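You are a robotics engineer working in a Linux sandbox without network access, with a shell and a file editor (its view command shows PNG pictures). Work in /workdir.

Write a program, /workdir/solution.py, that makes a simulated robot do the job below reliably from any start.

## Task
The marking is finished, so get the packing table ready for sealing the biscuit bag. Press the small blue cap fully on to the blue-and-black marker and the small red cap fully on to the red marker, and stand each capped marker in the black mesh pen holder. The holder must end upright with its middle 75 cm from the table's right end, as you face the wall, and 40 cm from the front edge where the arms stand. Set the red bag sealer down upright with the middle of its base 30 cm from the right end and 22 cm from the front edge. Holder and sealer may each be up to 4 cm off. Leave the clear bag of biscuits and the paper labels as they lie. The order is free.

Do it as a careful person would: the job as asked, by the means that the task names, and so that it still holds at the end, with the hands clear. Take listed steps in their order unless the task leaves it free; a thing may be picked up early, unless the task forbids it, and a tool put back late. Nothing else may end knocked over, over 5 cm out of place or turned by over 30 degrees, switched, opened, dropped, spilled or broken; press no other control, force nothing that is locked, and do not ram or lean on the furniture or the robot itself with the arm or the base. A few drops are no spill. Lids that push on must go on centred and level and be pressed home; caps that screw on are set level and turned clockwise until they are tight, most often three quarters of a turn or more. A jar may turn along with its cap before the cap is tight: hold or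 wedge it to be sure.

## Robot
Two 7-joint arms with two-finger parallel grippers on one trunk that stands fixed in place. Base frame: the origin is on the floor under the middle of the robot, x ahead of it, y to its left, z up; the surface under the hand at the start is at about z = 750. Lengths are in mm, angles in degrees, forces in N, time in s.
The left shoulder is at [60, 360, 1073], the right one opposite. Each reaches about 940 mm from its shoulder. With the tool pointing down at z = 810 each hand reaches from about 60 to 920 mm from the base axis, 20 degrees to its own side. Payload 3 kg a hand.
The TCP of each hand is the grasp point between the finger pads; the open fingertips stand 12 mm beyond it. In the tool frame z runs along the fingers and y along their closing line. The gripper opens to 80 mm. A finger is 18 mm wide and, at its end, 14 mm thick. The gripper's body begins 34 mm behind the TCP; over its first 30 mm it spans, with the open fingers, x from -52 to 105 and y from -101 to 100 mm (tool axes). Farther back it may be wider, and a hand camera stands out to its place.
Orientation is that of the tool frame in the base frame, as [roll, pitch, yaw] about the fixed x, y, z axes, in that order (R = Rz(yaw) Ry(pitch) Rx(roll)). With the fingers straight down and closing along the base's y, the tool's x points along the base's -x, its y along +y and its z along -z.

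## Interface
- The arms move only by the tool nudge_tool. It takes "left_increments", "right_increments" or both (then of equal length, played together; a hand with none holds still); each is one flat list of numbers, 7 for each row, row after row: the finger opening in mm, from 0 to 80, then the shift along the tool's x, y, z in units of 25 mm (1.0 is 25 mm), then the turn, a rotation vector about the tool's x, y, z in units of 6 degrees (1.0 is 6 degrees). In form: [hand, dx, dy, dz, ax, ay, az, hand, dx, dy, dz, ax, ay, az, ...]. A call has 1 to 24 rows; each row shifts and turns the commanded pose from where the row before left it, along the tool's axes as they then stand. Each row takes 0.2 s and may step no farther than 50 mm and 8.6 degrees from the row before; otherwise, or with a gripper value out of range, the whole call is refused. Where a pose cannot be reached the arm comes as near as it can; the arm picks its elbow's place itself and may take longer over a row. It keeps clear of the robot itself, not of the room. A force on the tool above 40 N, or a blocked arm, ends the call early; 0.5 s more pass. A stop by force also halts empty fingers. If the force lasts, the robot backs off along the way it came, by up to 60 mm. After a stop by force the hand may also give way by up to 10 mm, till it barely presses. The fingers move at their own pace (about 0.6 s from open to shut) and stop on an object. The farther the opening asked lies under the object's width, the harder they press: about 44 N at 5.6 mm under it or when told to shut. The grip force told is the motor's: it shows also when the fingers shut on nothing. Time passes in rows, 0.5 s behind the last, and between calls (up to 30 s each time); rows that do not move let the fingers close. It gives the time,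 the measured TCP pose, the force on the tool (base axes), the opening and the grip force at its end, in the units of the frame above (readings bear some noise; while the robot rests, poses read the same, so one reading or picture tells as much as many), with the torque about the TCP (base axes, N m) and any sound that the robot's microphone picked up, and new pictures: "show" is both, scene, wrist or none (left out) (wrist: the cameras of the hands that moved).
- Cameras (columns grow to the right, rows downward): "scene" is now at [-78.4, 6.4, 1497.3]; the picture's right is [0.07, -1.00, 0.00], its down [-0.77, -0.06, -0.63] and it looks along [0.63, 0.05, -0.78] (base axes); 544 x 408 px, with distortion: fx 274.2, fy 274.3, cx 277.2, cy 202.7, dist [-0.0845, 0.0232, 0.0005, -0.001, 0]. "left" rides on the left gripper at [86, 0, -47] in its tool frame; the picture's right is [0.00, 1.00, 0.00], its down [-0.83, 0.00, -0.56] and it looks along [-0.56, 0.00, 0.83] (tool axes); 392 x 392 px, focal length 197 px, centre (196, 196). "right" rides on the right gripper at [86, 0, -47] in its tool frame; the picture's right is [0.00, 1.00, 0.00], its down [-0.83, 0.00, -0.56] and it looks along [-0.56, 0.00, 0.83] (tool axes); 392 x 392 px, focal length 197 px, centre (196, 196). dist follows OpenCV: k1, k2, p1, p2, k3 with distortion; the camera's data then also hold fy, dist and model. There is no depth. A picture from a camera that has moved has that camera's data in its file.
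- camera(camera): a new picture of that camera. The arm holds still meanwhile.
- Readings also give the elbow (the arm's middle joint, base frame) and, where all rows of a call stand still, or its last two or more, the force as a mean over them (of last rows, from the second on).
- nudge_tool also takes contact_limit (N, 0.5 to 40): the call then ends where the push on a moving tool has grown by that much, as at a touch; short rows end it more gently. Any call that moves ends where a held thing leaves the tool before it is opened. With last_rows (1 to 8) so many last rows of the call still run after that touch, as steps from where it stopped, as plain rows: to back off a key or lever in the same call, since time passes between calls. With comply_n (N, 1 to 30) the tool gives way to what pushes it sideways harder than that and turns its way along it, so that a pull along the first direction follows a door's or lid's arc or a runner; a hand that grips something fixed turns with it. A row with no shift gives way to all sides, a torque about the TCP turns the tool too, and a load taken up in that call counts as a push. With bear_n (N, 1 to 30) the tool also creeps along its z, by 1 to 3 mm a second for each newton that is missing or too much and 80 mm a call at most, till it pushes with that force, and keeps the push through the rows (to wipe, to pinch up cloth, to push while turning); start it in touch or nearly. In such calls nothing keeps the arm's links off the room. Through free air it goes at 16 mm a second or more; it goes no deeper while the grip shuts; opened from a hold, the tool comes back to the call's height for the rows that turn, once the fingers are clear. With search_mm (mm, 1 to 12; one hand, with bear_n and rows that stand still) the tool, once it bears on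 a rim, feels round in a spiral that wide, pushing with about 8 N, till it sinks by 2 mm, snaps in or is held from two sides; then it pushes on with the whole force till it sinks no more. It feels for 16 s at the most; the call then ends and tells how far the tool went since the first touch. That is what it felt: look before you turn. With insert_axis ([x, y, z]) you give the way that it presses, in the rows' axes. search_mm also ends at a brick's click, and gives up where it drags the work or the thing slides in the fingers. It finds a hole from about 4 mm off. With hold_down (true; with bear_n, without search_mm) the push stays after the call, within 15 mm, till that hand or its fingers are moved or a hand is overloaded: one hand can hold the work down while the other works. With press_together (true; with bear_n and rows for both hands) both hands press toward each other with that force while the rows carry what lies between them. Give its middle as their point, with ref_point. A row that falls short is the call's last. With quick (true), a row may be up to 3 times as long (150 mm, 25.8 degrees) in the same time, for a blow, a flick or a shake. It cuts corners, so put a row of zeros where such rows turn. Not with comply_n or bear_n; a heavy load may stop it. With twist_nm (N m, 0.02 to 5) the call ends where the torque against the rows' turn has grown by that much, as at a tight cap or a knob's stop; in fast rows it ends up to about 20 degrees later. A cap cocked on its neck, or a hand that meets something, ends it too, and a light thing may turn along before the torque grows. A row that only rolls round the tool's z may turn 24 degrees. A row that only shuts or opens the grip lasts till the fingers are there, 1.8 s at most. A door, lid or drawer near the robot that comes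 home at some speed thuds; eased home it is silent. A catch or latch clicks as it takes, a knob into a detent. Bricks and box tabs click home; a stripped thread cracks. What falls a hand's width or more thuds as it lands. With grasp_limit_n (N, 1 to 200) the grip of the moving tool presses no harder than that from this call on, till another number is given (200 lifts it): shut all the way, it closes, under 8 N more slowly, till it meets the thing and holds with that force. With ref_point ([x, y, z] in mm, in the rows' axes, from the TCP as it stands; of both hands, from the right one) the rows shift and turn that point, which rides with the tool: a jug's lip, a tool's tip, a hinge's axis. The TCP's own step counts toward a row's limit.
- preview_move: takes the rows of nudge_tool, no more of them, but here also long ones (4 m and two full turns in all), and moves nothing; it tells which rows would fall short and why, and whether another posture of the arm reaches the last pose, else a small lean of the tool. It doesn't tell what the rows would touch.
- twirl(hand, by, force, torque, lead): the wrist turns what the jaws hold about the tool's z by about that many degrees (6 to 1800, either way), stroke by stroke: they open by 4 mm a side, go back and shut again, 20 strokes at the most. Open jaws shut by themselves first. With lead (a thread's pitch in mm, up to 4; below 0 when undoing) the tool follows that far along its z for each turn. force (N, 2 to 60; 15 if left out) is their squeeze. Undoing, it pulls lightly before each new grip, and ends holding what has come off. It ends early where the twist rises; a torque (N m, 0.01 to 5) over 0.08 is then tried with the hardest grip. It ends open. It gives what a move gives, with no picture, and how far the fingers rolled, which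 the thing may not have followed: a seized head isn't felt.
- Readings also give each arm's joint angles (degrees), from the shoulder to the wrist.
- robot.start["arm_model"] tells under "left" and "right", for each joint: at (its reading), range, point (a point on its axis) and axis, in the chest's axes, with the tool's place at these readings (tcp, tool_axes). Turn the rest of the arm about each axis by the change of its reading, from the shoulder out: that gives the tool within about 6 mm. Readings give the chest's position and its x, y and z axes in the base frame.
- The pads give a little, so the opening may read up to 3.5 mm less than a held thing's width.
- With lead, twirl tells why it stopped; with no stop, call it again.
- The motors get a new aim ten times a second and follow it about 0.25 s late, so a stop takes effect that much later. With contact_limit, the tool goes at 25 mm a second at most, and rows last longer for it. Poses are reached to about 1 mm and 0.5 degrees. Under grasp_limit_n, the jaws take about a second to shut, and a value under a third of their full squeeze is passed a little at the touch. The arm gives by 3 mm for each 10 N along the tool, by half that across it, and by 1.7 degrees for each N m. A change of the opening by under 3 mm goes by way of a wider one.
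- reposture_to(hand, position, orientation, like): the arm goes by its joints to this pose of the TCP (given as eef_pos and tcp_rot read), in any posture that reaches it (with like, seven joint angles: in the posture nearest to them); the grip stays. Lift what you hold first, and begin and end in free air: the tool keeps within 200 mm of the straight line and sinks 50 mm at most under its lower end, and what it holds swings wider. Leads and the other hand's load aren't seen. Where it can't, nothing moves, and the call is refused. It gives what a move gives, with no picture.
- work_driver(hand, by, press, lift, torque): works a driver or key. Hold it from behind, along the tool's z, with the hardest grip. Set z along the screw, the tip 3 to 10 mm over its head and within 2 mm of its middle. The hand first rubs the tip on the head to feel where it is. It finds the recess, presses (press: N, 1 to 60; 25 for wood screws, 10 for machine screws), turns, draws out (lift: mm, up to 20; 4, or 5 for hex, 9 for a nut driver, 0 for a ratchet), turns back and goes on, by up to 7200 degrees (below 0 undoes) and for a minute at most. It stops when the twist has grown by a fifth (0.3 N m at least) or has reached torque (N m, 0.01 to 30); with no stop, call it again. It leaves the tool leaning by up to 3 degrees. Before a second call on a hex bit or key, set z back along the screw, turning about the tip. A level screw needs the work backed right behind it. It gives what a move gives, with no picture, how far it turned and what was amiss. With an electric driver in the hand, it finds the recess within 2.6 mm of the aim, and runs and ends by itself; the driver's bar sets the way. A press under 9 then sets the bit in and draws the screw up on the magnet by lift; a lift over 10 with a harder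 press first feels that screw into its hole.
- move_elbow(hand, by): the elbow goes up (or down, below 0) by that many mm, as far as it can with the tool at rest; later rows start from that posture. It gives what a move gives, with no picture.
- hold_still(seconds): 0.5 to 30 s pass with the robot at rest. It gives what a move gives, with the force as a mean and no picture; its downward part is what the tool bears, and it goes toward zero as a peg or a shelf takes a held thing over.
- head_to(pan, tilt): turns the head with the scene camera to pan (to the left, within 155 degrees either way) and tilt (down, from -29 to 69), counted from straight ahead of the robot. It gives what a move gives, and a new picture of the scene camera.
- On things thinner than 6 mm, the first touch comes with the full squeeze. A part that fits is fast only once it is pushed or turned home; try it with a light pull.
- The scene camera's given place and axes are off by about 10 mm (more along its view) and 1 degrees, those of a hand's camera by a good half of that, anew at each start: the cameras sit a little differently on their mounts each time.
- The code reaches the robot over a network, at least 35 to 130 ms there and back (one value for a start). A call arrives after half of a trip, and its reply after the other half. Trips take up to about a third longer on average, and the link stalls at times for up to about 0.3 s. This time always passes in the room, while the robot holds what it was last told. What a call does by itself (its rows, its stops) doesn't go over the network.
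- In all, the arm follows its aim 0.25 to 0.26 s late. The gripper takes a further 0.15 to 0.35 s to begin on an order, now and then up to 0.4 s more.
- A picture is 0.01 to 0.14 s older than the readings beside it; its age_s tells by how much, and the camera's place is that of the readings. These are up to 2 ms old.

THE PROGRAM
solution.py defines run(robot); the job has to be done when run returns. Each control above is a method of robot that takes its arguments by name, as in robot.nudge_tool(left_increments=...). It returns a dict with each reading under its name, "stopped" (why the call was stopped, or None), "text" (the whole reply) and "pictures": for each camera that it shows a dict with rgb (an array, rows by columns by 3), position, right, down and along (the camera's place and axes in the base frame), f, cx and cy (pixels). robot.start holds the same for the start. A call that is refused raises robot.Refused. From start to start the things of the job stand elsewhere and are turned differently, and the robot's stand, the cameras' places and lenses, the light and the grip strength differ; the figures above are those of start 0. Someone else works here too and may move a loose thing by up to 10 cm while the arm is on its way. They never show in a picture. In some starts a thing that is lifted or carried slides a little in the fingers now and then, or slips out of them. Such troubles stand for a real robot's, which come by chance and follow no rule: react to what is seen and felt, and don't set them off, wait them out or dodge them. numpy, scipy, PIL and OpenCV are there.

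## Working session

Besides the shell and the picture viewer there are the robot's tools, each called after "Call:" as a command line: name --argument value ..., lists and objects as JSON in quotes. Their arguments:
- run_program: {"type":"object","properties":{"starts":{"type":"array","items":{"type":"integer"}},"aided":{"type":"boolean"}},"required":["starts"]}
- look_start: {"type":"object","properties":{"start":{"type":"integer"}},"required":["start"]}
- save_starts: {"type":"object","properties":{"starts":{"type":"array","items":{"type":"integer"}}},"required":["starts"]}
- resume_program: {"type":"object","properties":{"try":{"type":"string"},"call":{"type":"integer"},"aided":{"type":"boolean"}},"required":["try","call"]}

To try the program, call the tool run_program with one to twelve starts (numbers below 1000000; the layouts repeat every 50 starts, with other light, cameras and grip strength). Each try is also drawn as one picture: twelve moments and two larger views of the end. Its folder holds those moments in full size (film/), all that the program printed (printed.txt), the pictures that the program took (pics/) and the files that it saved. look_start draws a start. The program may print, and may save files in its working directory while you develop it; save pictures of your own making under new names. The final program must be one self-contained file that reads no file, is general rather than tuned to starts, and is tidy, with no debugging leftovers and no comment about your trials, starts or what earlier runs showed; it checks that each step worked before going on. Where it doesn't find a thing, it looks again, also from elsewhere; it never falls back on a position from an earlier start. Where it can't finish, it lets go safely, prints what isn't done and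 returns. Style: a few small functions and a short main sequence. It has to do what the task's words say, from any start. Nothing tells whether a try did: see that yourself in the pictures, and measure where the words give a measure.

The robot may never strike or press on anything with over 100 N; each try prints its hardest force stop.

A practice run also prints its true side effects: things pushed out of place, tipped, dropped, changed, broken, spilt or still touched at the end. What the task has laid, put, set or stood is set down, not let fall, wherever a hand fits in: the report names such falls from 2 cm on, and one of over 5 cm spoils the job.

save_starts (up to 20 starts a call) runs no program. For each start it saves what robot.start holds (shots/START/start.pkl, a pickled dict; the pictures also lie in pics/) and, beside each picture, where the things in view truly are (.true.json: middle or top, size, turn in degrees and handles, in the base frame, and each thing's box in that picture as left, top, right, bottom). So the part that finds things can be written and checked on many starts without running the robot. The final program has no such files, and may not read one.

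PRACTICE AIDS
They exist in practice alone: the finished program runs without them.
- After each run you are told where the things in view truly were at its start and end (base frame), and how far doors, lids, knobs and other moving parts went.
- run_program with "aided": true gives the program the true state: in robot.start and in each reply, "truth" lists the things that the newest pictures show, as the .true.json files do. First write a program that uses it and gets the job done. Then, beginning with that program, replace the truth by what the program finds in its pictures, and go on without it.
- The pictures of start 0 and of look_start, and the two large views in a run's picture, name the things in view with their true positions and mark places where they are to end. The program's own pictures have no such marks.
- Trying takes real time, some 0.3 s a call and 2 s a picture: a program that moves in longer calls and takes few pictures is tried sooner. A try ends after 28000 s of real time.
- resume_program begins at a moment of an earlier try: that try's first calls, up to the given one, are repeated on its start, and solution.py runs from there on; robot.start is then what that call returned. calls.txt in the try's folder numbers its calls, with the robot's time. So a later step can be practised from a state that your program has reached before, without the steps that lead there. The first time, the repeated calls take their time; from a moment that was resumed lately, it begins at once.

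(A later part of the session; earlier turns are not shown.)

```bash
cd /workdir && cat dev/p2_arm.py
```

```text
# ---------------------------------------------------------------- the arms

OPEN, FINGERTIP, ARM_GAP = 80.0, 12.4, 28.0
HAND_BALLS = np.array([(0, y, z, 33) for y in (-69, -35, 0, 35, 69) for z in (-67, -96)]
                      + [(0, y, -50, 16) for y in (-86, -52, -17, 17, 52, 86)]
                      + [(86, 0, -57, 22), (55, 0, -68, 22), (0, 0, -140, 50), (0, 0, -195, 55)], float)


def raised(T, by):
    return pose(Z * by) @ T


def glide(A, B, step=40.0, laps=0):
    """The poses of the rows from A to B: a straight line, swinging the tool's axis and rolling about it."""
    axis = np.cross(A[:3, 2], B[:3, 2])
    swing = axis / (norm(axis) + 1e-12) * np.degrees(np.arctan2(norm(axis), A[:3, 2] @ B[:3, 2]))
    roll = heading((inv(pose(turn=swing) @ A) @ B)[:2, 0])
    roll -= 360 * laps * np.sign(roll)
    count = int(np.ceil(max(apart(A, B) / step, (norm(swing) + abs(roll)) / min(8.0, 2 + step / 5)) - 1e-6))
    path = []
    for share in np.linspace(0, 1, count + 1)[1:]:
        path.append(pose(turn=swing * share) @ A @ pose(turn=Z * roll * share))
        path[-1][:3, 3] = A[:3, 3] + (B[:3, 3] - A[:3, 3]) * share
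    return path


def legs(poses):
    return [T for A, B in zip(poses, poses[1:]) for T in glide(A, B, 25)]


class Arm:
    """One arm with its gripper and camera. It may hold a thing (load) at a pose in the tool frame (hold)."""

    def __init__(self, cell, side):
        start = cell.robot.start
        self.cell, self.side, self.outward = cell, side, 1 if side == "left" else -1
        self.model = {key: np.array(value, float) for key, value in start["arm_model"][side].items()}
        self.chest = aimed(start["chest position"], start["chest axes"][2], start["chest axes"][0])
        self.shoulder = place(self.chest, self.model["point"][0])
        self.opening, self.load, self.hold, self.taken_at = OPEN, None, None, None
        self.given = self.mount = inv(self.pose) @ camera_pose(start["pictures"][side])

    def read(self, what):
        return np.array(self.cell.readings[f"{self.side}_{what}"], float)

    @property
    def pose(self):
        return pose(self.read("eef_pos"), Rotation.from_euler("xyz", self.read("tcp_rot"), True).as_rotvec(True))

    @property
    def other(self):
        return self.cell.right if self.side == "left" else self.cell.left

    # -- where it can go

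    def chain(self, joints):
        """The tool's pose, and a point and the axis of each joint, at these joint angles."""
        T, points, axes = self.chest, [], []
        for point, axis, angle in zip(self.model["point"], self.model["axis"], joints - self.model["at"]):
            points.append(place(T, point))
            axes.append(T[:3, :3] @ axis)
            turn = pose(turn=axis * angle)
            turn[:3, 3] = point - turn[:3, :3] @ point
            T = T @ turn
        tool = aimed(self.model["tcp"], self.model["tool_axes"][2], self.model["tool_axes"][0])
        return T @ tool, np.array(points), np.array(axes)

    def solve(self, goal, joints):
        """Joint angles near these that reach the goal well inside their ranges, or None."""
        low, high = self.model["range"].T
        for _ in range(6):
            T, points, axes = self.chain(joints)
            miss = np.r_[(goal[:3, 3] - T[:3, 3]) / 300, np.radians(turn_between(T, goal))]
            if norm(miss) < 0.006:
                return joints if (low + 8 < joints).all() and (joints < high - 8).all() and joints[3] > 42 else None
            jacobian = np.hstack([np.cross(axes, T[:3, 3] - points) / 300, axes]).T
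            joints = joints + np.degrees(jacobian.T @ np.linalg.solve(jacobian @ jacobian.T + 0.002 * np.eye(6), miss))
        return None

    def hand_balls(self, opening):
        """Balls (x, y, z, radius) that fill the hand and what it holds, in the tool frame."""
        fingers = [(x, side * (opening / 2 + y), z, r) for side in (1, -1)
                   for x, y, z, r in ((-3, 7, 5, 7.4), (3, 7, 5, 7.4), (0, 10, -10, 11), (0, 14, -25, 13))]
        load = np.insert(place(self.hold, self.load.filling), 3, 0, axis=1) if self.load else np.zeros((0, 4))
        return np.vstack([HAND_BALLS, fingers, load])

    def link_balls(self, joints):
        _, points, _ = self.chain(joints)
        links = [np.linspace(points[a], points[b], count) for a, b, count in ((1, 3, 4), (3, 5, 7))]
        return np.insert(np.vstack(links), 3, 66, axis=1)

    def balls(self, path, opening):
        hand = self.hand_balls(opening)
        return np.vstack([np.column_stack([place(T, hand[:, :3]), hand[:, 3]]) for T in path])

    def body(self):
        return np.vstack([self.balls([self.pose], self.read("gripper_width")),
                          self.link_balls(self.read("joint angles"))])

    def room(self, balls, ignore=()):
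        """How far the balls stay from the things on the table, the wall and the other arm."""
        points, radii = balls[:, :3], balls[:, 3]
        gaps = [thing.distance(points) for thing in self.cell.obstacles() if thing not in ignore]
        if self.other not in ignore:
            other = self.other.body()
            gaps.append((cdist(points, other[:, :3]) - other[:, 3]).min(axis=1) - ARM_GAP)
        return min(((gap - radii).min() for gap in gaps), default=np.inf)

    def trace(self, path, joints):
        """The joint angles along a path, or None if it leaves the arm's reach."""
        angles = [joints]
        for T in path:
            angles.append(self.solve(T, angles[-1]))
            if angles[-1] is None:
                return None
        return angles

    def follow(self, path, joints, margin, opening, ignore=()):
        """The joint angles at the end of a path that is in reach and clear by the margin, else None."""
        if not path:
            return joints
        balls = self.balls(path, opening)
        if (balls[:, 2] - balls[:, 3]).min() < TABLE_Z - 4 or self.room(balls, ignore) < margin:
            return None
        angles = self.trace(path, joints)
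        if angles and self.room(np.vstack([self.link_balls(q) for q in angles[1:]]), ignore) >= margin:
            return angles[-1]
        return None

    def can_do(self, poses, margin, opening, ignore=()):
        """Whether the arm, coming from its usual posture, could pass straight through these poses."""
        path = poses[:1] + legs(poses)
        if self.room(self.balls(path, opening), ignore) < margin:
            return False
        usual = self.model["at"]
        ways = (self.trace(glide(self.chain(usual)[0], poses[0], 80, laps), usual) for laps in (0, 1))
        return any(way and self.follow(path, way[-1], margin, opening, ignore) is not None for way in ways)

    def routes(self, goal, step):
        """Paths to the goal, low ones first, then ones by way of the arm's own side. A load goes straight if it can."""
        start = self.pose
        top = max(start[2, 3], goal[2, 3])
        heights = ([0, top] if self.load else [top, 0]) + [top + rise for rise in (30, 70, 130, 200, 290)]
        for aside, height, laps in product((False, True), heights, (0, 1)):
            up, over = (raised(T, max(0, height - T[2, 3])) for T in (start, goal))
            middle = up.copy()
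            if aside:
                middle[:2, 3] = 470, 260 * self.outward
            yield (glide(start, up, step) + glide(up, middle, step) + glide(middle, over, step, laps)
                   + glide(over, goal, step))

    def plan(self, options, opening, ignore=(), step=40.0):
        """Of options (a pose to go to, then poses to pass straight through), the first that has a clear way.

        Returns its number and the path to its first pose. The straight legs may touch what is to be ignored.
        """
        joints, present = self.read("joint angles"), self.room(self.body())
        for margin in (20, 8, 2):
            for number, poses in enumerate(options):
                if not self.can_do(poses, margin / 2, opening, ignore):
                    continue
                for path in self.routes(poses[0], step):
                    there = self.follow(path, joints, min(margin, present - 2), opening)
                    if there is not None and self.follow(legs(poses), there, margin / 2, opening, ignore) is not None:
                        return number, path
        raise NoWay(f"no clear way for the {self.side} arm")

    # -- moving

    def play(self, path, **options):
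        """Run rows through these poses; returns why the arm was stopped, or None."""
        poses = [self.pose] + path
        steps = [inv(A) @ B for A, B in zip(poses, poses[1:])]
        rows = [[self.opening, *T[:3, 3] / 25, *turn_between(np.eye(4), T) / 6] for T in steps]
        for first in range(0, len(rows), 24):
            increments = {f"{self.side}_increments": np.ravel(rows[first:first + 24]).tolist()}
            stopped = self.cell.call("nudge_tool", **increments, **options)["stopped"]
            for arm in (self, self.other):
                if arm.load and arm.read("gripper_width") < 0.4 * arm.load.width:
                    lost, arm.load = arm.load, None
                    raise Setback(f"the {lost.name} slipped out of the fingers")
            if stopped:
                return stopped
        return None

    def move(self, goal, step=40.0, **options):
        return self.play(glide(self.pose, goal, step), **options)

    def settle(self, goal, within=0.5):
        """Move, and mend the small miss that a move leaves."""
        for _ in range(4):
            if apart(self.pose, goal) < within and norm(turn_between(self.pose, goal)) < 2 * within:
                return
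            if self.move(goal):
                raise Setback(f"the {self.side} arm met something")
        if apart(self.pose, goal) > within + 2:
            raise Setback(f"the {self.side} arm fell short")

    def reach(self, options, ignore=(), step=40.0, **guard):
        """Go to the first pose of the first option that can be done, and return that option's number."""
        number, path = self.plan(options, self.read("gripper_width") if self.load else self.opening, ignore, step)
        if self.play(path, **guard):
            raise Setback(f"the {self.side} arm met something on its way")
        self.settle(options[number][0], 6)
        return number

    def set_fingers(self, opening):
        self.opening = opening
        self.play([self.pose] * 5)
        return float(self.read("gripper_width"))

    # -- looking

    def snap(self):
        return self.cell.robot.camera(camera=self.side)["pictures"][self.side]

    def calibrate(self, pictures):
        """Find the camera's true place on the hand from pictures taken with open fingers."""
        mount, share = find_mount(pictures, float(self.read("gripper_width")), self.given)
        if share > 0.5:
            self.mount = mount

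    def view(self, picture):
        tool = camera_pose(picture) @ inv(self.given)
        view = View(picture, tool @ self.mount)
        view.hide(place(tool, solid) for solid in finger_solids(self.read("gripper_width")))
        other = self.other.pose
        nearer = np.sign(place(inv(other), view.camera[:3, 3])[1])
        view.hide(place(other, solid) for solid in finger_solids(self.other.read("gripper_width"), [nearer]))
        return view

    def look(self):
        return self.view(self.snap())
```

```bash
cd /workdir && wc dev/p3_job.py && sed -n 1,420p dev/p3_job.py
```

```text
  602  3444 27385 dev/p3_job.py


# ---------------------------------------------------------------- the table as the robot knows it

# Places, yaws and pitches from which each hand looks over the table: first, and then if something is missing.
LOOKOUTS = ({"right": [((470, -430, 1110), 0, -30), ((620, -270, 1130), 0, -12)],
             "left": [((600, 100, 1110), -20, -12), ((470, 290, 1100), 0, -22)]},
            {"right": [((600, -480, 1110), -20, -10), ((700, -150, 1110), 30, -10), ((480, -200, 1110), 60, -15)],
             "left": [((660, 400, 1110), 20, -10), ((720, 160, 1110), -30, -10), ((450, 200, 1100), -60, -15)]})
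WORK = ("sealer", "holder", "blue marker", "red marker", "blue cap", "red cap")
FILM = 60.0  # the bag's clear film hardly shows; it is given this much room round the biscuits


class Cell:
    """The robot, its latest readings, and what it knows of the table."""

    def __init__(self, robot):
        self.robot, self.readings, self.snapped = robot, robot.start, False
        self.things, self.table, self.views = known_things(), None, []
        self.left, self.right = Arm(self, "left"), Arm(self, "right")

    def call(self, control, **arguments):
        self.readings = getattr(self.robot, control)(**arguments)
        self.snapped |= any("heard" in line and "snap" in line for line in self.readings["text"].splitlines())
        return self.readings

    def obstacles(self):
        return [thing for thing in self.things.values() if thing.pose is not None]

    def stowed(self):
        return [thing for thing in self.things.values() if thing.in_holder is not None]

    def goal(self, thing):
        return place(self.table, (*GOALS[thing.name], 0))

    def put(self, thing, T):
        thing.pose = T
        for marker in self.stowed() if thing.kind == "holder" else []:
            marker.pose = None if T is None else T @ marker.in_holder

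    def update(self, thing, views):
        """Find a thing in these views; returns whether it was found."""
        others = [other for other in self.obstacles() if other is not thing and other.name in WORK]
        T = find(thing, views, self.table, others)
        if T is not None:
            self.put(thing, T)
        return T is not None


def shows_in_holder(cell, marker, views, needed=2):
    """Whether so many views agree on a marker's colour above the holder; if so, it is entered as standing in it."""
    holder = cell.things["holder"]
    if holder.pose is None:
        return False
    points = grid((60, 3), (60, 3), (15, 3)) + Z * 118
    votes = sum(sample(view.patches[marker.colour] * view.clear, view.pixels(place(holder.pose, points)))
                for view in views)
    if votes.max() < needed - 0.7:
        return False
    if marker.in_holder is None:
        top = points[votes > votes.max() - 0.3].mean(axis=0)
        marker.in_holder = aimed(top * (1 - CAP_SEAT / norm(top)), top, X)
    cell.put(holder, holder.pose)
    return True


def locate_marker(cell, marker):
    """Look for a marker in the holder and on the table, and see whether its cap is on."""
    def colour_at(start, end):
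        return coloured(marker, cell.views, marker.pose, start, end)

    if marker.capped and shows_in_holder(cell, marker, cell.views):
        return True
    if marker.in_holder is not None:
        marker.pose = None
    if not cell.update(marker, cell.views):
        return marker.capped and shows_in_holder(cell, marker, cell.views, needed=1)
    if marker.capped and colour_at(22, 39) > colour_at(-38, -21):
        marker.pose = marker.pose @ pose(Z * 4.5) @ END_FOR_END
    marker.in_holder = None
    marker.set_capped(colour_at(47, 66) > 0.4)
    return True


def locate(cell, thing):
    """Look for a thing in the latest views of the table; returns whether it is accounted for."""
    if thing.kind == "marker":
        return locate_marker(cell, thing)
    if thing.kind == "cap" and cell.things[f"{thing.colour} marker"].capped:
        thing.pose = None
        return True
    return cell.update(thing, cell.views)


def survey(cell):
    """Look over the table until its corner and everything on it are found."""
    cell.views, missing = [], WORK
    for lookouts in LOOKOUTS:
        for arm in (cell.right, cell.left):
            cell.views += look_from(arm, lookouts[arm.side])
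        if cell.table is None:
            cell.table = cell.things["wall"].pose = find_table(cell.views)
        if cell.table is not None:
            cell.things["bag"].pose = find_biscuits(cell.views, cell.table)
            missing = [name for name in WORK if not locate(cell, cell.things[name])]
        if not missing:
            return
    for name in missing:
        cell.things[name].in_holder = None
        cell.put(cell.things[name], None)
    if "sealer" in missing or "holder" in missing:
        raise Setback("not found: " + ", ".join(missing))


def look_from(arm, lookouts):
    pictures = []
    arm.opening = OPEN
    for at, yaw, pitch in lookouts:
        arm.reach([[hand_down(at + shift, yaw, pitch)] for shift in (0 * Z, 60 * Z, -90 * X, 200 * Y * arm.outward)])
        pictures.append(arm.snap())
    if arm.mount is arm.given:
        arm.calibrate(pictures)
    return [arm.view(picture) for picture in pictures]


def stand_by(arm):
    """Take the arm out of the other one's way; with a thing in the hand it stays low."""
    arm.reach([[hand_down((x, y * arm.outward, z), yaw * arm.outward)] for z, y, x, yaw
               in product((815, 900, 1100) if arm.load else (1100,), (400, 470), (520, 450), (-45, 0))])


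def withdraw(arm):
    """Take the empty hand high up on its own side, and the arm back into its usual posture."""
    home = hand_down((520, 330 * arm.outward, 1200))
    try:
        arm.reach([[home]])
    except NoWay:
        arm.move(raised(arm.pose, home[2, 3] - arm.pose[2, 3]), 5, contact_limit=6)
    arm.cell.call("reposture_to", hand=arm.side, position=home[:3, 3].tolist(), orientation=[180, 0, 180],
                  like=arm.model["at"].tolist())


def free_spots(cell, touching=True):
    """Points of the table between the arms, first those on bare table, far from things and from the front edge.

    Film and labels count for more where something is going to touch the table.
    """
    spots = place(cell.table, box(range(120, 301, 30), range(330, 841, 30), (0,)))
    gaps = [thing.distance(spots) - FILM * (touching and thing.kind == "bag") for thing in cell.obstacles()]
    depths = place(inv(cell.table), spots)[:, 0]
    near, around = (clutter(cell.views, spots[:, None] + grid((reach, 4), (reach, 4), (0, 1))) for reach in (48, 72))
    costs = (abs(spots[:, 1] + 40) / 5 - np.min(gaps, axis=0).clip(max=120) - depths.clip(max=200) / 2
             + 400 * around + 70 * touching * (near > 0.006))
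    return spots[np.argsort(costs)[:30]]


# ---------------------------------------------------------------- picking up and setting down

HOVER, LIFT, CORD_LIFT = 70.0, 22.0, 110.0
JAWS = {"marker": 21.0, "cap": 28.0, "holder": 34.0, "sealer": 72.0}


def tilted(T, pitches):
    return [T @ pose(turn=Y * pitch) for pitch in pitches]


def across(T, along, yaw, pitch):
    """The hand's pose for gripping a lying rod at this point along it, with the fingertips just off the table."""
    height = FINGERTIP * np.cos(np.radians(pitch)) + 8 * abs(np.sin(np.radians(pitch))) + 0.3
    return hand_down((*place(T, Z * along)[:2], TABLE_Z + height), heading(T[:2, 2]) + yaw, pitch)


def grasps(thing, T, only_to_move=False):
    """Poses of the hand for taking a thing from this pose, such that it can be worked with or only be moved."""
    if thing.kind == "holder":
        walls = [T @ hand_down(place(pose(turn=Z * wall), (0, 38, HOLDER_RIM - 20)), wall + flip)
                 for wall, flip in product((0, 90, 180, 270), (0, 180))]
        return [G for wall in walls for G in tilted(wall, (0, 15, -15, 30, -30, 45))]
    if thing.kind == "sealer":
        top = T @ SEALER_ARM @ pose(Z * 195)
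        sides = [aimed(top[:3, 3], -Z, T[:3, 0] * sign) for sign in (1, -1)]
        faces = [aimed(top[:3, 3], -top[:3, 2], T[:3, 1] * sign) for sign in (1, -1)]
        return [G for grip in sides + faces for G in tilted(grip, (0, 15, -15, 30, -30, 45, -45))]
    if not is_lying(T):
        return [hand_down((*T[:2, 3], TABLE_Z + 18.5), yaw, pitch)
                for yaw, pitch in product(range(0, 360, 20), (0, 12, -15, -30))]
    if only_to_move:
        return [across(T, along, yaw, pitch) for along, yaw, pitch
                in product((0, -30, 30) if thing.kind == "marker" else (0,), (0, 180), (0, 12, -20, -40))]
    if thing.kind == "cap":
        return [across(T, -5, 180, pitch) for pitch in (-42, -32)]
    if thing.capped:
        return [across(T, CAP_SEAT + 3, 0, pitch) for pitch in (-42, -32)]
    return [across(T, along, 0, pitch) for along, pitch in product((0, -18), (0, 12, -12, -24))]


def awkwardness(arm, G):
    outward = (G[:3, 3] - arm.shoulder)[:2]
    return (norm(turn_between(hand_down(G[:3, 3], heading(outward)), G)) / 6
            + np.degrees(np.arccos(min(1, -G[2, 2]))) + norm(outward) / 20)


def sight(cell, thing, views):
    """Find a thing again in these views. The sealer is too big to be found anew from close by."""
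    before = thing.pose
    if not cell.update(thing, views) or (thing.kind == "sealer" and apart(before, thing.pose) > 30):
        raise Setback(f"the {thing.name} is not where it was")


def on_bag(cell, thing):
    bag = cell.things["bag"]
    return thing.small and bag.pose is not None and bag.distance(thing.pose[None, :3, 3])[0] < 30


def approach(arm, thing, only_to_move, onward):
    """Bring the hand over a thing and look at it from there; returns the pose at which to grasp it, and the view."""
    may_touch = [thing, arm.cell.things["bag"]] if only_to_move and on_bag(arm.cell, thing) else [thing]
    for _ in range(4):
        options = sorted(grasps(thing, thing.pose, only_to_move),
                         key=lambda G: awkwardness(arm, G) + apart(G, thing.pose) / 4)
        planned = options[arm.reach([[raised(G, HOVER), G, *onward(G)] for G in options], may_touch)]
        view = arm.look()
        sight(arm.cell, thing, [view])
        miss, grasp = min(((apart(G, planned) + norm(turn_between(G, planned)), G)
                           for G in grasps(thing, thing.pose, only_to_move)), key=lambda pair: pair[0])
        if miss < 14 and arm.room(arm.balls([grasp], arm.opening), may_touch) > 0:
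            return grasp, view
    raise Setback(f"the {thing.name} does not stay put")


def ease_aside(arm, grasp, view):
    """Slide a lying rod away from something flat beside it, such as the sealer's cord, that is in a finger's way."""
    def in_the_way(side):
        strip = place(grasp, box(range(-30, 31, 3), range(8 * side, 60 * side, 2 * side), (0,)))
        strip[:, 2] = TABLE_Z
        return clutter([view], strip)

    arm.set_fingers(JAWS["marker"])
    arm.move(raised(grasp, 5), 2)
    arm.set_fingers(0)
    arm.move(arm.pose @ pose(Y * 28 * min((1, -1), key=in_the_way)), 3, contact_limit=5)


def pick(arm, thing, only_to_move=False, onward=lambda G: []):
    """Grasp a thing on the table and lift it a little. onward gives poses that the hand must then be able to reach."""
    if thing.pose is None:
        raise Setback(f"the {thing.name} was not found")
    arm.opening = JAWS[thing.kind]
    grasp, view = approach(arm, thing, only_to_move, onward)
    arm.settle(raised(grasp, 28), 0.8)
    near = raised(grasp, 5)
    if not arm.play(glide(arm.pose, near, 3) + glide(near, grasp, 0.5), contact_limit=3) and apart(arm.pose, grasp) > 1:
        arm.move(grasp, 0.5, contact_limit=3)
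    short = arm.pose[2, 3] - grasp[2, 3]
    if only_to_move and on_bag(arm.cell, thing):
        arm.move(raised(arm.pose, 2))  # it lies higher there, and the film must not be pinched
        short = 0
    width = arm.set_fingers(0) if short < 2.2 else 0
    if not 0.5 * thing.width < width < 1.1 * thing.width + 1.6:
        if is_lying(thing.pose) and (2.2 <= short < 7 or width > thing.width):
            ease_aside(arm, grasp, view)
        let_go(arm)
        raise Setback(f"the {thing.name} was missed")
    arm.load, arm.taken_at, arm.hold = thing, arm.pose, inv(arm.pose) @ thing.pose
    if thing.small:
        arm.hold = centred(arm.hold)
    arm.cell.put(thing, None)
    arm.move(raised(arm.pose, LIFT), 8)
    if thing.kind == "sealer" and arm.read("force")[2] > -5:
        raise Setback("the sealer did not come off the table")


def centred(hold):
    """Closing fingers bring a rod to lie midway between them; its y axis is taken along their closing line."""
    axis = hold[:3, 2] * [1, 0, 1]
    return aimed(hold[:3, 3] * [1, 0, 1], axis, np.cross(axis, Y))


def let_go(arm):
    """Open the fingers and draw the hand up."""
    thing, arm.load = arm.load, None
    if thing:
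        arm.cell.put(thing, arm.pose @ arm.hold)
    arm.set_fingers(min(OPEN, arm.read("gripper_width") + (30 if arm.read("gripper_width") > 15 else 16)))
    arm.move(raised(arm.pose, HOVER), 20)


def touch_down(arm, goal, force):
    """Lower the load until it rests, which is expected at the goal; returns how much higher it did."""
    if arm.pose[2, 3] < goal[2, 3] + 30 or not arm.move(raised(goal, 12), 4, contact_limit=force):
        arm.move(raised(goal, -16), 1.5, contact_limit=force)
    return arm.pose[2, 3] - goal[2, 3]


def shifted(T, spot, turn):
    """The move along the table that brings the pose T to a point and turns it there."""
    return pose(spot, Z * turn) @ pose((*-T[:2, 3], -TABLE_Z))


def set_down(arm, places, lift=LIFT):
    """Set the load down as it was picked up, at the first of these places (a point and a turn) that can be done."""
    thing, T = arm.load, arm.taken_at @ arm.hold
    guard, force = ({"contact_limit": 5}, 6) if thing.kind == "sealer" else ({}, 2.5)
    rise = TABLE_Z - place(T, np.vstack([solid for _, solid in thing.shape]))[:, 2].min() if thing.small else 0
    goals = [raised(shifted(T, spot, turn) @ arm.taken_at, rise) for spot, turn in places]
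    touch_down(arm, goals[arm.reach([[raised(G, lift), G] for G in goals], step=25, **guard)], force)
    let_go(arm)


def lay_down(arm):
    """Empty the hand: a small thing goes back to its place or to a free spot, else the load is lowered where it is."""
    if arm.load and arm.load.small:
        home = np.r_[(arm.taken_at @ arm.hold)[:2, 3], TABLE_Z]
        with suppress(Setback):
            set_down(arm, product([home, *free_spots(arm.cell)[:12]], (0, 45, -45, 90, -90, 180)))
    if arm.load:
        touch_down(arm, raised(arm.pose, arm.taken_at[2, 3] - arm.pose[2, 3]), 6 if arm.load.kind == "sealer" else 2.5)
        let_go(arm)


def carry(cell, thing, spots):
    """Carry the holder or the sealer to the first of these points of the table that can be done."""
    arm, bag = cell.left if thing.kind == "holder" else cell.right, cell.things["bag"].pose
    swing = thing.pose[:3, 0] * (10 if thing.kind == "sealer" else 0)  # the sealer swings back as it hangs
    lay_down(arm)
    stand_by(arm.other)
    pick(arm, thing, onward=lambda G: [raised(G, 45), raised(pose(spots[0] - thing.pose[:3, 3]) @ G, 45)])
    lift = LIFT
    if thing.kind == "sealer" and bag is not None and cord_crosses(cell.views, bag):
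        lift = CORD_LIFT
        arm.move(raised(arm.taken_at, lift), 10)
    set_down(arm, product(spots + swing, (0, 20, -20, 45, -45, 90, -90)), lift)
    sight(cell, thing, [arm.look()])


def handy_places(arm, thing):
    """Free spots, each with a turn, at which this arm could take the thing for its work."""
    def awkward(spot, turn):
        return min((awkwardness(arm, G) for G in grasps(thing, shifted(thing.pose, spot, turn) @ thing.pose)[:4]
                    if arm.can_do([raised(G, HOVER), G], 15, JAWS[thing.kind], [thing, arm.other])), default=np.inf)

    places = list(product(free_spots(arm.cell)[:20:2], range(-150, 181, 30)))
    costs = [awkward(spot, turn) + number / 6 for number, (spot, turn) in enumerate(places)]
    return [places[number] for number in np.argsort(costs) if costs[number] < np.inf]


def make_handy(arm, thing):
    """Move a rod that the arm cannot take as it lies to a better place, or else make room round it."""
    places = handy_places(arm, thing)
    for wanted, helper in product([places[:1], places[4:5], []] if places else [], (arm, arm.other)):
        moves = [np.eye(4)] + [shifted(thing.pose, spot, turn) for spot, turn in wanted]
        lay_down(helper)
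        stand_by(helper.other)
        with suppress(NoWay):
            pick(helper, thing, True, lambda G: [raised(move @ G, 45) for move in moves])
        if helper.load:
            if helper is not arm or is_lying(helper.taken_at @ helper.hold):  # a standing cap is gripped as for work
                set_down(helper, places)
            return
    make_room(arm, thing)


def make_room(arm, thing):
    """Move the holder or the sealer away from a rod, if that frees a grasp."""
    def free_grasps(without):
        return sum(arm.can_do([raised(G, HOVER), G], 4, JAWS[thing.kind], [thing, arm.other, without])
                   for G in grasps(thing, thing.pose) + grasps(thing, thing.pose, True))

    big = max((None, arm.cell.things["holder"], arm.cell.things["sealer"]), key=free_grasps)
    if big is None:
        raise Setback(f"the {thing.name} cannot be reached")
    away = heading(big.pose[:3, 3] - thing.pose[:3, 3])
    spots = [big.pose[:3, 3] + pose(turn=Z * (away + turn))[:3, 0] * 110 for turn in (0, 40, -40, 80, -80)]
    carry(arm.cell, big, sorted(spots, key=lambda spot: max(0, norm(spot[:2]) - 820)))


def fetch(arm, thing):
    """Have a marker or a cap in this hand, gripped so that it can be worked with."""
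    for _ in range(3):
        if arm.load is thing:
            return
        lay_down(arm)
        stand_by(arm.other)
        try:
            pick(arm, thing)
        except NoWay:
            make_handy(arm, thing)
    if arm.load is not thing:
        raise Setback(f"the {thing.name} cannot be reached")


# ---------------------------------------------------------------- capping and standing a marker

STAND_OFF = 44.0
# Sideways shifts with which the cap is offered, in the marker's frame; both are measured anew at each (0, 0).
OFFERS = ((0, 0), (0, 2), (0, -2), (0, 0), (1.8, 1), (-1.8, -1), (1.8, -1), (-1.8, 1), (0, 0), (0, 3.8), (0, -3.8))


def cap_hand(cell, marker_pose, roll, gap, aside=(0, 0)):
    """The left hand's pose that puts the cap this far before its seat on the marker."""
    return marker_pose @ pose((*aside, gap), Z * roll) @ SEATED @ inv(cell.left.hold)


def meet(cell):
    """Bring marker and cap face to face, low over free table, the hands crossed; returns the roll between them."""
    left, right = cell.left, cell.right
    for margin, height, spot, roll in product((25, 8), (85, 150), free_spots(cell, touching=False), (-90, 90)):
        T = aimed(spot + Z * height, Y + Z, Z)
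        mine = T @ inv(right.hold)
        way = [cap_hand(cell, T, roll, *at) for at in ((STAND_OFF + 30,), side_view(roll), (STAND_OFF,), (-10,))]
        if (right.can_do([mine, mine @ pose(Z * -50)], margin, 25, [left])
                and left.can_do(way, margin, 10, [right])):
            with suppress(NoWay):
                left.reach([way])
                right.reach([[mine]])
                return roll
    raise NoWay("no room to bring the hands together")


def side_view(roll):
```

```bash
cd /workdir && sed -n 420,610p dev/p3_job.py; echo ------; cat dev/tail.py; echo -----; cat dev/build.sh; cat dev/final.py; cat dev/ed.py
```

```text
def side_view(roll):
    return 32, (-36, -30 * np.sign(roll))


def measure_holds(cell, roll, afresh):
    """Each hand's camera shows how the other one's rod sits between the fingers.

    The cap shows less well, so how it was picked up still counts, unless it is to be measured afresh.
    """
    left, right = cell.left, cell.right
    marker_views = []
    for at in (side_view(roll), (STAND_OFF,)):
        left.move(cap_hand(cell, right.pose @ right.hold, roll, *at))
        own = left.look()
        marker_views.append(own.relative_to(right.pose))
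    cap_views = [view.relative_to(left.pose) for view in (own, right.look())]
    before = right.hold, left.hold
    right.hold = find_hold(right.load.shape, marker_views, right.hold, (16, 6), 21)
    DBG('hold', right, before[0])
    seen = find_hold(left.load.shape, cap_views, left.hold, (8, 10), 12 if afresh else 0)
    if not afresh:
        seen[0, 3] = (seen[0, 3] + left.hold[0, 3]) / 2
    left.hold = seen
    DBG('hold', left, before[1])


def gap_left(cell):
    """How far the cap still is from its seat."""
    return (inv(cell.right.pose @ cell.right.hold) @ cell.left.pose @ cell.left.hold)[2, 3] - CAP_SEAT


def press_cap_on(cell, roll):
    """Feel the tip into the cap and press until it snaps home; returns whether it did."""
    left, right = cell.left, cell.right
    cell.snapped = False
    for number, aside in enumerate(OFFERS):
        if aside == (0, 0):
            measure_holds(cell, roll, number > 0 or is_lying(left.taken_at @ left.hold))
        marker = right.pose @ right.hold
        left.settle(cap_hand(cell, marker, roll, 30, aside))
        if not left.move(cap_hand(cell, marker, roll, 16, aside), 2, contact_limit=3) or gap_left(cell) < 19:
            for force in (13, 10):
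                left.move(cap_hand(cell, marker, roll, -14, aside), 2, contact_limit=force)
                DBG('press', left, aside, gap_left(cell), cell.snapped)
                if cell.snapped and abs(left.read("force") @ marker[:3, 2]) > 8:
                    break
        if cell.snapped:
            left.move(pose(marker[:3, 2] * abs(left.read("force") @ marker[:3, 2]) / 3) @ left.pose)
            return True
        DBG('miss', left, aside, gap_left(cell))
        left.move(cap_hand(cell, marker, roll, 34, aside), 8)
    return False


def cap_marker(cell, marker, cap):
    """Put a marker's cap on, and leave the marker hanging by its cap from the left hand."""
    left, right = cell.left, cell.right
    for arm, thing in ((right, marker), (left, cap)) * 2:
        fetch(arm, thing)
    if left.load is not cap:
        raise Setback("the hands keep getting in each other's way")
    stand_by(right)
    if not press_cap_on(cell, meet(cell)):
        if is_lying(left.taken_at @ left.hold):
            left.hold = left.hold @ END_FOR_END
        raise Setback(f"the {cap.name} did not go on")
    marker.set_capped(True)
    right.load = None
    left.load, left.hold = marker, centred(left.hold @ inv(SEATED))
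    left.taken_at = hand_down(left.pose[:3, 3], -90, -55)
    right.set_fingers(26)
    right.move(right.pose @ pose(Z * -50))


def ways_in(cell):
    """For each free corner of the holder: poses of the marker above the rim, and leaning in that corner."""
    left, holder = cell.left, cell.things["holder"].pose
    toward = left.shoulder - holder[:3, 3]
    feet = [holder @ pose(turn=Z * corner) @ pose((21, 0, HOLDER_FLOOR + 0.8), Y * 11) for corner in range(45, 360, 90)]
    feet = [T for T in feet if all(apart(T @ pose(Z * TIP), other.pose) > 30 for other in cell.stowed())]
    ways = []
    for slant, foot, roll in product((0, 16), feet, range(0, 360, 30)):
        above = pose(turn=np.cross(Z, toward) / norm(toward[:2]) * slant) @ foot
        above[:3, 3] = foot[:3, 3] + Z * 108
        way = [T @ pose(Z * TIP, Z * roll) for T in (above, foot)]
        ways.append((slant + awkwardness(left, way[1] @ inv(left.hold)), way))
    return [way for _, way in sorted(ways, key=lambda pair: pair[0])]


def side_look(cell):
    """A view of the holder and of the marker above it, from the right hand and along the left one's closing line."""
    line, holder = cell.left.pose[:3, 1], cell.things["holder"].pose[:3, 3]
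    yaw = heading(line * np.sign(line @ (holder - cell.right.shoulder)))
    cell.right.opening = OPEN
    cell.right.reach([[hand_down(holder + place(pose(turn=Z * (yaw + off)), (-back, 0, up)), yaw + off, pitch)]
                      for off, (back, up, pitch) in product((0, -20, 20, -40, 40, -60, 60),
                                                            ((230, 300, 25), (260, 380, 20), (320, 400, 25)))])
    return cell.right.look()


def stand_marker(cell, marker):
    """Lower the marker that hangs from the left hand into the holder and let it go."""
    left, holder = cell.left, cell.things["holder"]
    for _ in range(4):
        stand_by(cell.right)
        ways = ways_in(cell)
        way = ways[left.reach([[T @ inv(left.hold) for T in way] for way in ways], [holder])]
        before, hold, views = holder.pose, left.hold, [side_look(cell), left.look()]
        sight(cell, holder, views)
        left.hold = find_hold(marker.shape, [view.relative_to(left.pose) for view in views], hold, (6, 10), 48)
        DBG('hold', left, hold)
        if apart(before, holder.pose) > 10 or apart(hold, left.hold) > 10:
            continue
        above, goal = (pose(holder.pose[:3, 3] - before[:3, 3]) @ T @ inv(left.hold) for T in way)
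        left.settle(above, 2)
        high = touch_down(left, goal, 2)
        DBG('floor', left, high)
        if abs(high) < 13:
            marker.in_holder = inv(holder.pose) @ left.pose @ left.hold
            let_go(left)
            if not shows_in_holder(cell, marker, [cell.right.look(), left.look()], needed=1):
                raise Setback(f"the {marker.name} is not seen in the holder")
            return
        left.move(above)
    raise Setback(f"the {marker.name} did not go into the holder")


# ---------------------------------------------------------------- the job

ROUNDS, TRIES = 50, 15


def do(cell, thing):
    if thing.kind != "marker":
        return carry(cell, thing, [cell.goal(thing)])
    if thing.capped:
        fetch(cell.left, thing)
    else:
        cap_marker(cell, thing, cell.things[f"{thing.colour} cap"])
    return stand_marker(cell, thing)


def undone(cell):
    """The things that are not yet as they should be, in the order of the work."""
    def in_place(thing):
        if thing.kind == "marker":
            return thing.in_holder is not None
        return thing.pose is not None and norm(thing.pose[:3, 3] - cell.goal(thing)) < 24

    things = [cell.things[name] for name in ("holder", "blue marker", "red marker", "sealer")]
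    return [thing for thing in things if not in_place(thing)]


def recover(cell):
    for arm in (cell.left, cell.right):
        lay_down(arm)
        with suppress(cell.robot.Refused):
            withdraw(arm)


def run(robot):
    cell, tries, troubled = Cell(robot), Counter(), False
    DBG('cell', cell)
    for _ in range(ROUNDS):
        try:
            if troubled:
                recover(cell)
                troubled = False
            survey(cell)
            work = [thing for thing in undone(cell) if tries[thing] < TRIES]
            if not work:
                break
            for thing in sorted(work, key=lambda thing: tries[thing] // 3):
                tries[thing] += 1
                do(cell, thing)
        except (Setback, robot.Refused) as setback:
            DBG('setback', cell.left, setback)
            troubled = True
    if troubled:
        with suppress(Setback, robot.Refused):
            recover(cell)
    left_over = ", ".join(thing.name for thing in undone(cell))
    print(f"Not done: {left_over}." if left_over else "The table is ready.")
------


# ---------------------------------------------------------------- development only
import pickle as _pickle, time as _time, traceback as _tb
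np.set_printoptions(precision=1, suppress=True, linewidth=170)
_run = run
WATCH = True


class _Spy:
    def __init__(self, robot):
        self._r, self.start, self.Refused, self.log = robot, robot.start, robot.Refused, []
        self.truth = {t["name"]: t for t in robot.start.get("truth", [])}

    cell, last, faults, shifts = None, {}, [], []

    def watch(self, kw, reply):
        for arm in (self.cell.left, self.cell.right):
            if arm.load and arm.side + "_increments" in kw:
                tr = {t["name"]: t for t in self._r.camera(camera=arm.side).get("truth") or []}
                t = tr.get(_NAMES[arm.load.name])
                tool = pose(reply[arm.side + "_eef_pos"], Rotation.from_euler("xyz", reply[arm.side + "_tcp_rot"], True).as_rotvec(True))
                if t:
                    p = place(inv(tool), t["centre"])
                    key = arm.side, arm.load.name
                    ref = self.last.get(key, place(arm.hold, Z * {"holder": 46, "sealer": 39}.get(arm.load.kind, 0)))
                    if norm(p - ref) > ({"cap": 2.4, "marker": 4.5}.get(arm.load.kind, 9)):
                        print(len(self.log), "SLID", key, ref, "->", p, "w", reply[arm.side + "_gripper_width"], "z", round(tool[2, 3]), "down", -tool[2, :3], t.get("tilt"))
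                        ref = p
                    self.last[key] = ref

    def inject(self, kw):
        """a test of the recoveries: open the fingers on the way"""
        import inspect
        what, where, share = self.faults[0]
        stack = ">".join(f.function for f in inspect.stack()[::-1])
        for arm in (self.cell.left, self.cell.right):
            key = arm.side + "_increments"
            if arm.load and arm.load.name == what and where in stack and key in kw:
                rows = np.reshape(kw[key], (-1, 7))[:15]
                k = int(share * len(rows))
                rows = np.vstack([rows[:k], np.zeros((4, 7)), np.zeros((5, 7))])
                rows[k:k + 4, 0] = arm.load.width + 9
                kw[key] = rows.ravel().tolist()
                print(len(self.log) + 1, "FAULT", self.faults.pop(0))

    def __getattr__(self, name):
        def call(**kw):
            if name == "nudge_tool" and self.faults:
                self.inject(kw)
            try:
                reply = getattr(self._r, name)(**kw)
            except self.Refused as e:
                self.log.append((name, kw, str(e)))
                raise
            self.log.append((name, kw, dict(reply)))
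            for t in reply.get("truth") or []:
                self.truth[t["name"]] = t
            if WATCH and name == "nudge_tool" and self.cell and self.truth and type(self._r).__name__ != "Replay":
                self.watch(kw, reply)
            if reply.get("stopped") and "as much as was asked" not in reply["stopped"]:
                print(len(self.log), "STOP", reply["stopped"])
            heard = [l for l in reply.get("text", "").splitlines() if "heard" in l and "snap" not in l]
            if heard:
                print(len(self.log), heard)
            return reply
        return call


def run(robot):
    global SPY
    SPY = _Spy(robot)
    t0 = _time.process_time()
    plan = FAULTS.get(round(robot.start["left_eef_pos"][0] + 1000 * round(robot.start["right_eef_pos"][1])), [])
    SPY.faults, SPY.shifts = [f for f in plan if isinstance(f[1], str)], [f for f in plan if not isinstance(f[1], str)]
    try:
        _run(SPY)
    except Exception as e:
        print(len(SPY.log), "EXC", repr(e), ">".join(f"{x.name}" for x in _tb.extract_tb(e.__traceback__)[2:]), _tb.extract_tb(e.__traceback__)[-1].lineno)
        for cam in ("left", "right", "scene"):
            SPY.camera(camera=cam)
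    _pickle.dump((dict(robot.start), SPY.log), open("log.pkl", "wb"))
    print("calls", len(SPY.log), "pics", sum(n == "camera" for n, _, _ in SPY.log), "cpu", round(_time.process_time() - t0))


_NAMES = {'sealer': 'bag sealer', 'holder': 'mesh pen holder', 'blue marker': 'blue marker pen', 'red marker': 'red marker pen', 'blue cap': 'blue marker cap', 'red cap': 'red marker cap'}


def DBG(tag, arm, *a):
    n = len(SPY.log)
    if tag == 'cell':
        SPY.cell = arm
    elif tag == 'press' and a[2]:
        pass
    elif tag == 'floor' and abs(a[0]) < 4:
        pass
    elif tag == 'hold':
        t = SPY.truth.get(_NAMES[arm.load.name])
        d, T = inv(a[0]) @ arm.hold, arm.pose @ arm.hold
        if norm(d[:3, 3]) > 4 or norm(turn_between(np.eye(4), d)) > 3 or (t and norm(((T[:3, 3] - t['centre']) @ T[:3, :3])[:2]) > (3.5 if arm.load.capped else 1.8)):
          print(n, 'hold', arm.load.name, 'd', d[[0, 2], 3], round(turn_between(np.eye(4), d)[1], 1), *find_hold.dbg,
              *(('err', (T[:3, 3] - t['centre']) @ T[:3, :3]) if t else ()))
    elif tag == 'setback':
        print(n, 'SETBACK', a[0], '>'.join(x.name for x in _tb.extract_tb(a[0].__traceback__)[1:]))
    else:
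        print(n, tag, *[round(x, 1) if isinstance(x, float) else x for x in a], 'F', arm.read('force') @ arm.pose[:3, :3])


_do = do


def do(cell, thing):
    for shift in list(SPY.shifts):
        name, by, when = (*shift, shift[0])[:3]
        if when == 'put':
            SPY.shifts.remove(shift)
            arm = cell.left
            stand_by(cell.right)
            pick(arm, cell.things[name], True)
            arm.move(raised(arm.pose, 40))
            arm.move(pose(np.r_[place(cell.table, (*by, 0))[:2] - (arm.pose @ arm.hold)[:2, 3], 0]) @ arm.pose)
            arm.move(raised(arm.pose, -32), 4, contact_limit=3)
            let_go(arm)
            cell.things[name].pose = None
            raise Setback("PUT")
        if when.split()[0] == thing.name.split()[0] and cell.things[name].pose is not None:
            SPY.shifts.remove(shift)
            cell.put(cell.things[name], pose((*by, 0)) @ cell.things[name].pose)
            print(len(SPY.log), "SHIFT", name, by)
    return _do(cell, thing)


FAULTS = {}
-----
cd /workdir; cat dev/p1_see.py dev/p2_arm.py dev/p3_job.py dev/tail.py > solution.py; python -m pyflakes solution.py 2>/dev/null | head; python -c "import solution"
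"""Build the clean solution.py from the three parts."""
import re
src = "".join(open(f"/workdir/dev/{p}.py").read() for p in ("p1_see", "p2_arm", "p3_job"))
lines = [l for l in src.splitlines() if not re.match(r"\s*(DBG\(|[a-z_]+\.dbg = |before = right\.hold, left\.hold$)", l)]
src = "\n".join(lines).rstrip() + "\n"
src = src.replace(" as setback:", ":")
open("/workdir/solution.py", "w").write(src)
class Ed:
    def __init__(e,f): e.f=f; e.s=open('/workdir/dev/'+f).read()
    def rep(e,a,b):
        assert e.s.count(a)==1,(e.s.count(a),a)
        e.s=e.s.replace(a,b); return e
    def between(e,a,b,new):
        i=e.s.index(a); j=e.s.index(b,i) if b else len(e.s); e.s=e.s[:i]+new+e.s[j:]; return e
    def save(e): open('/workdir/dev/'+e.f,'w').write(e.s)
```

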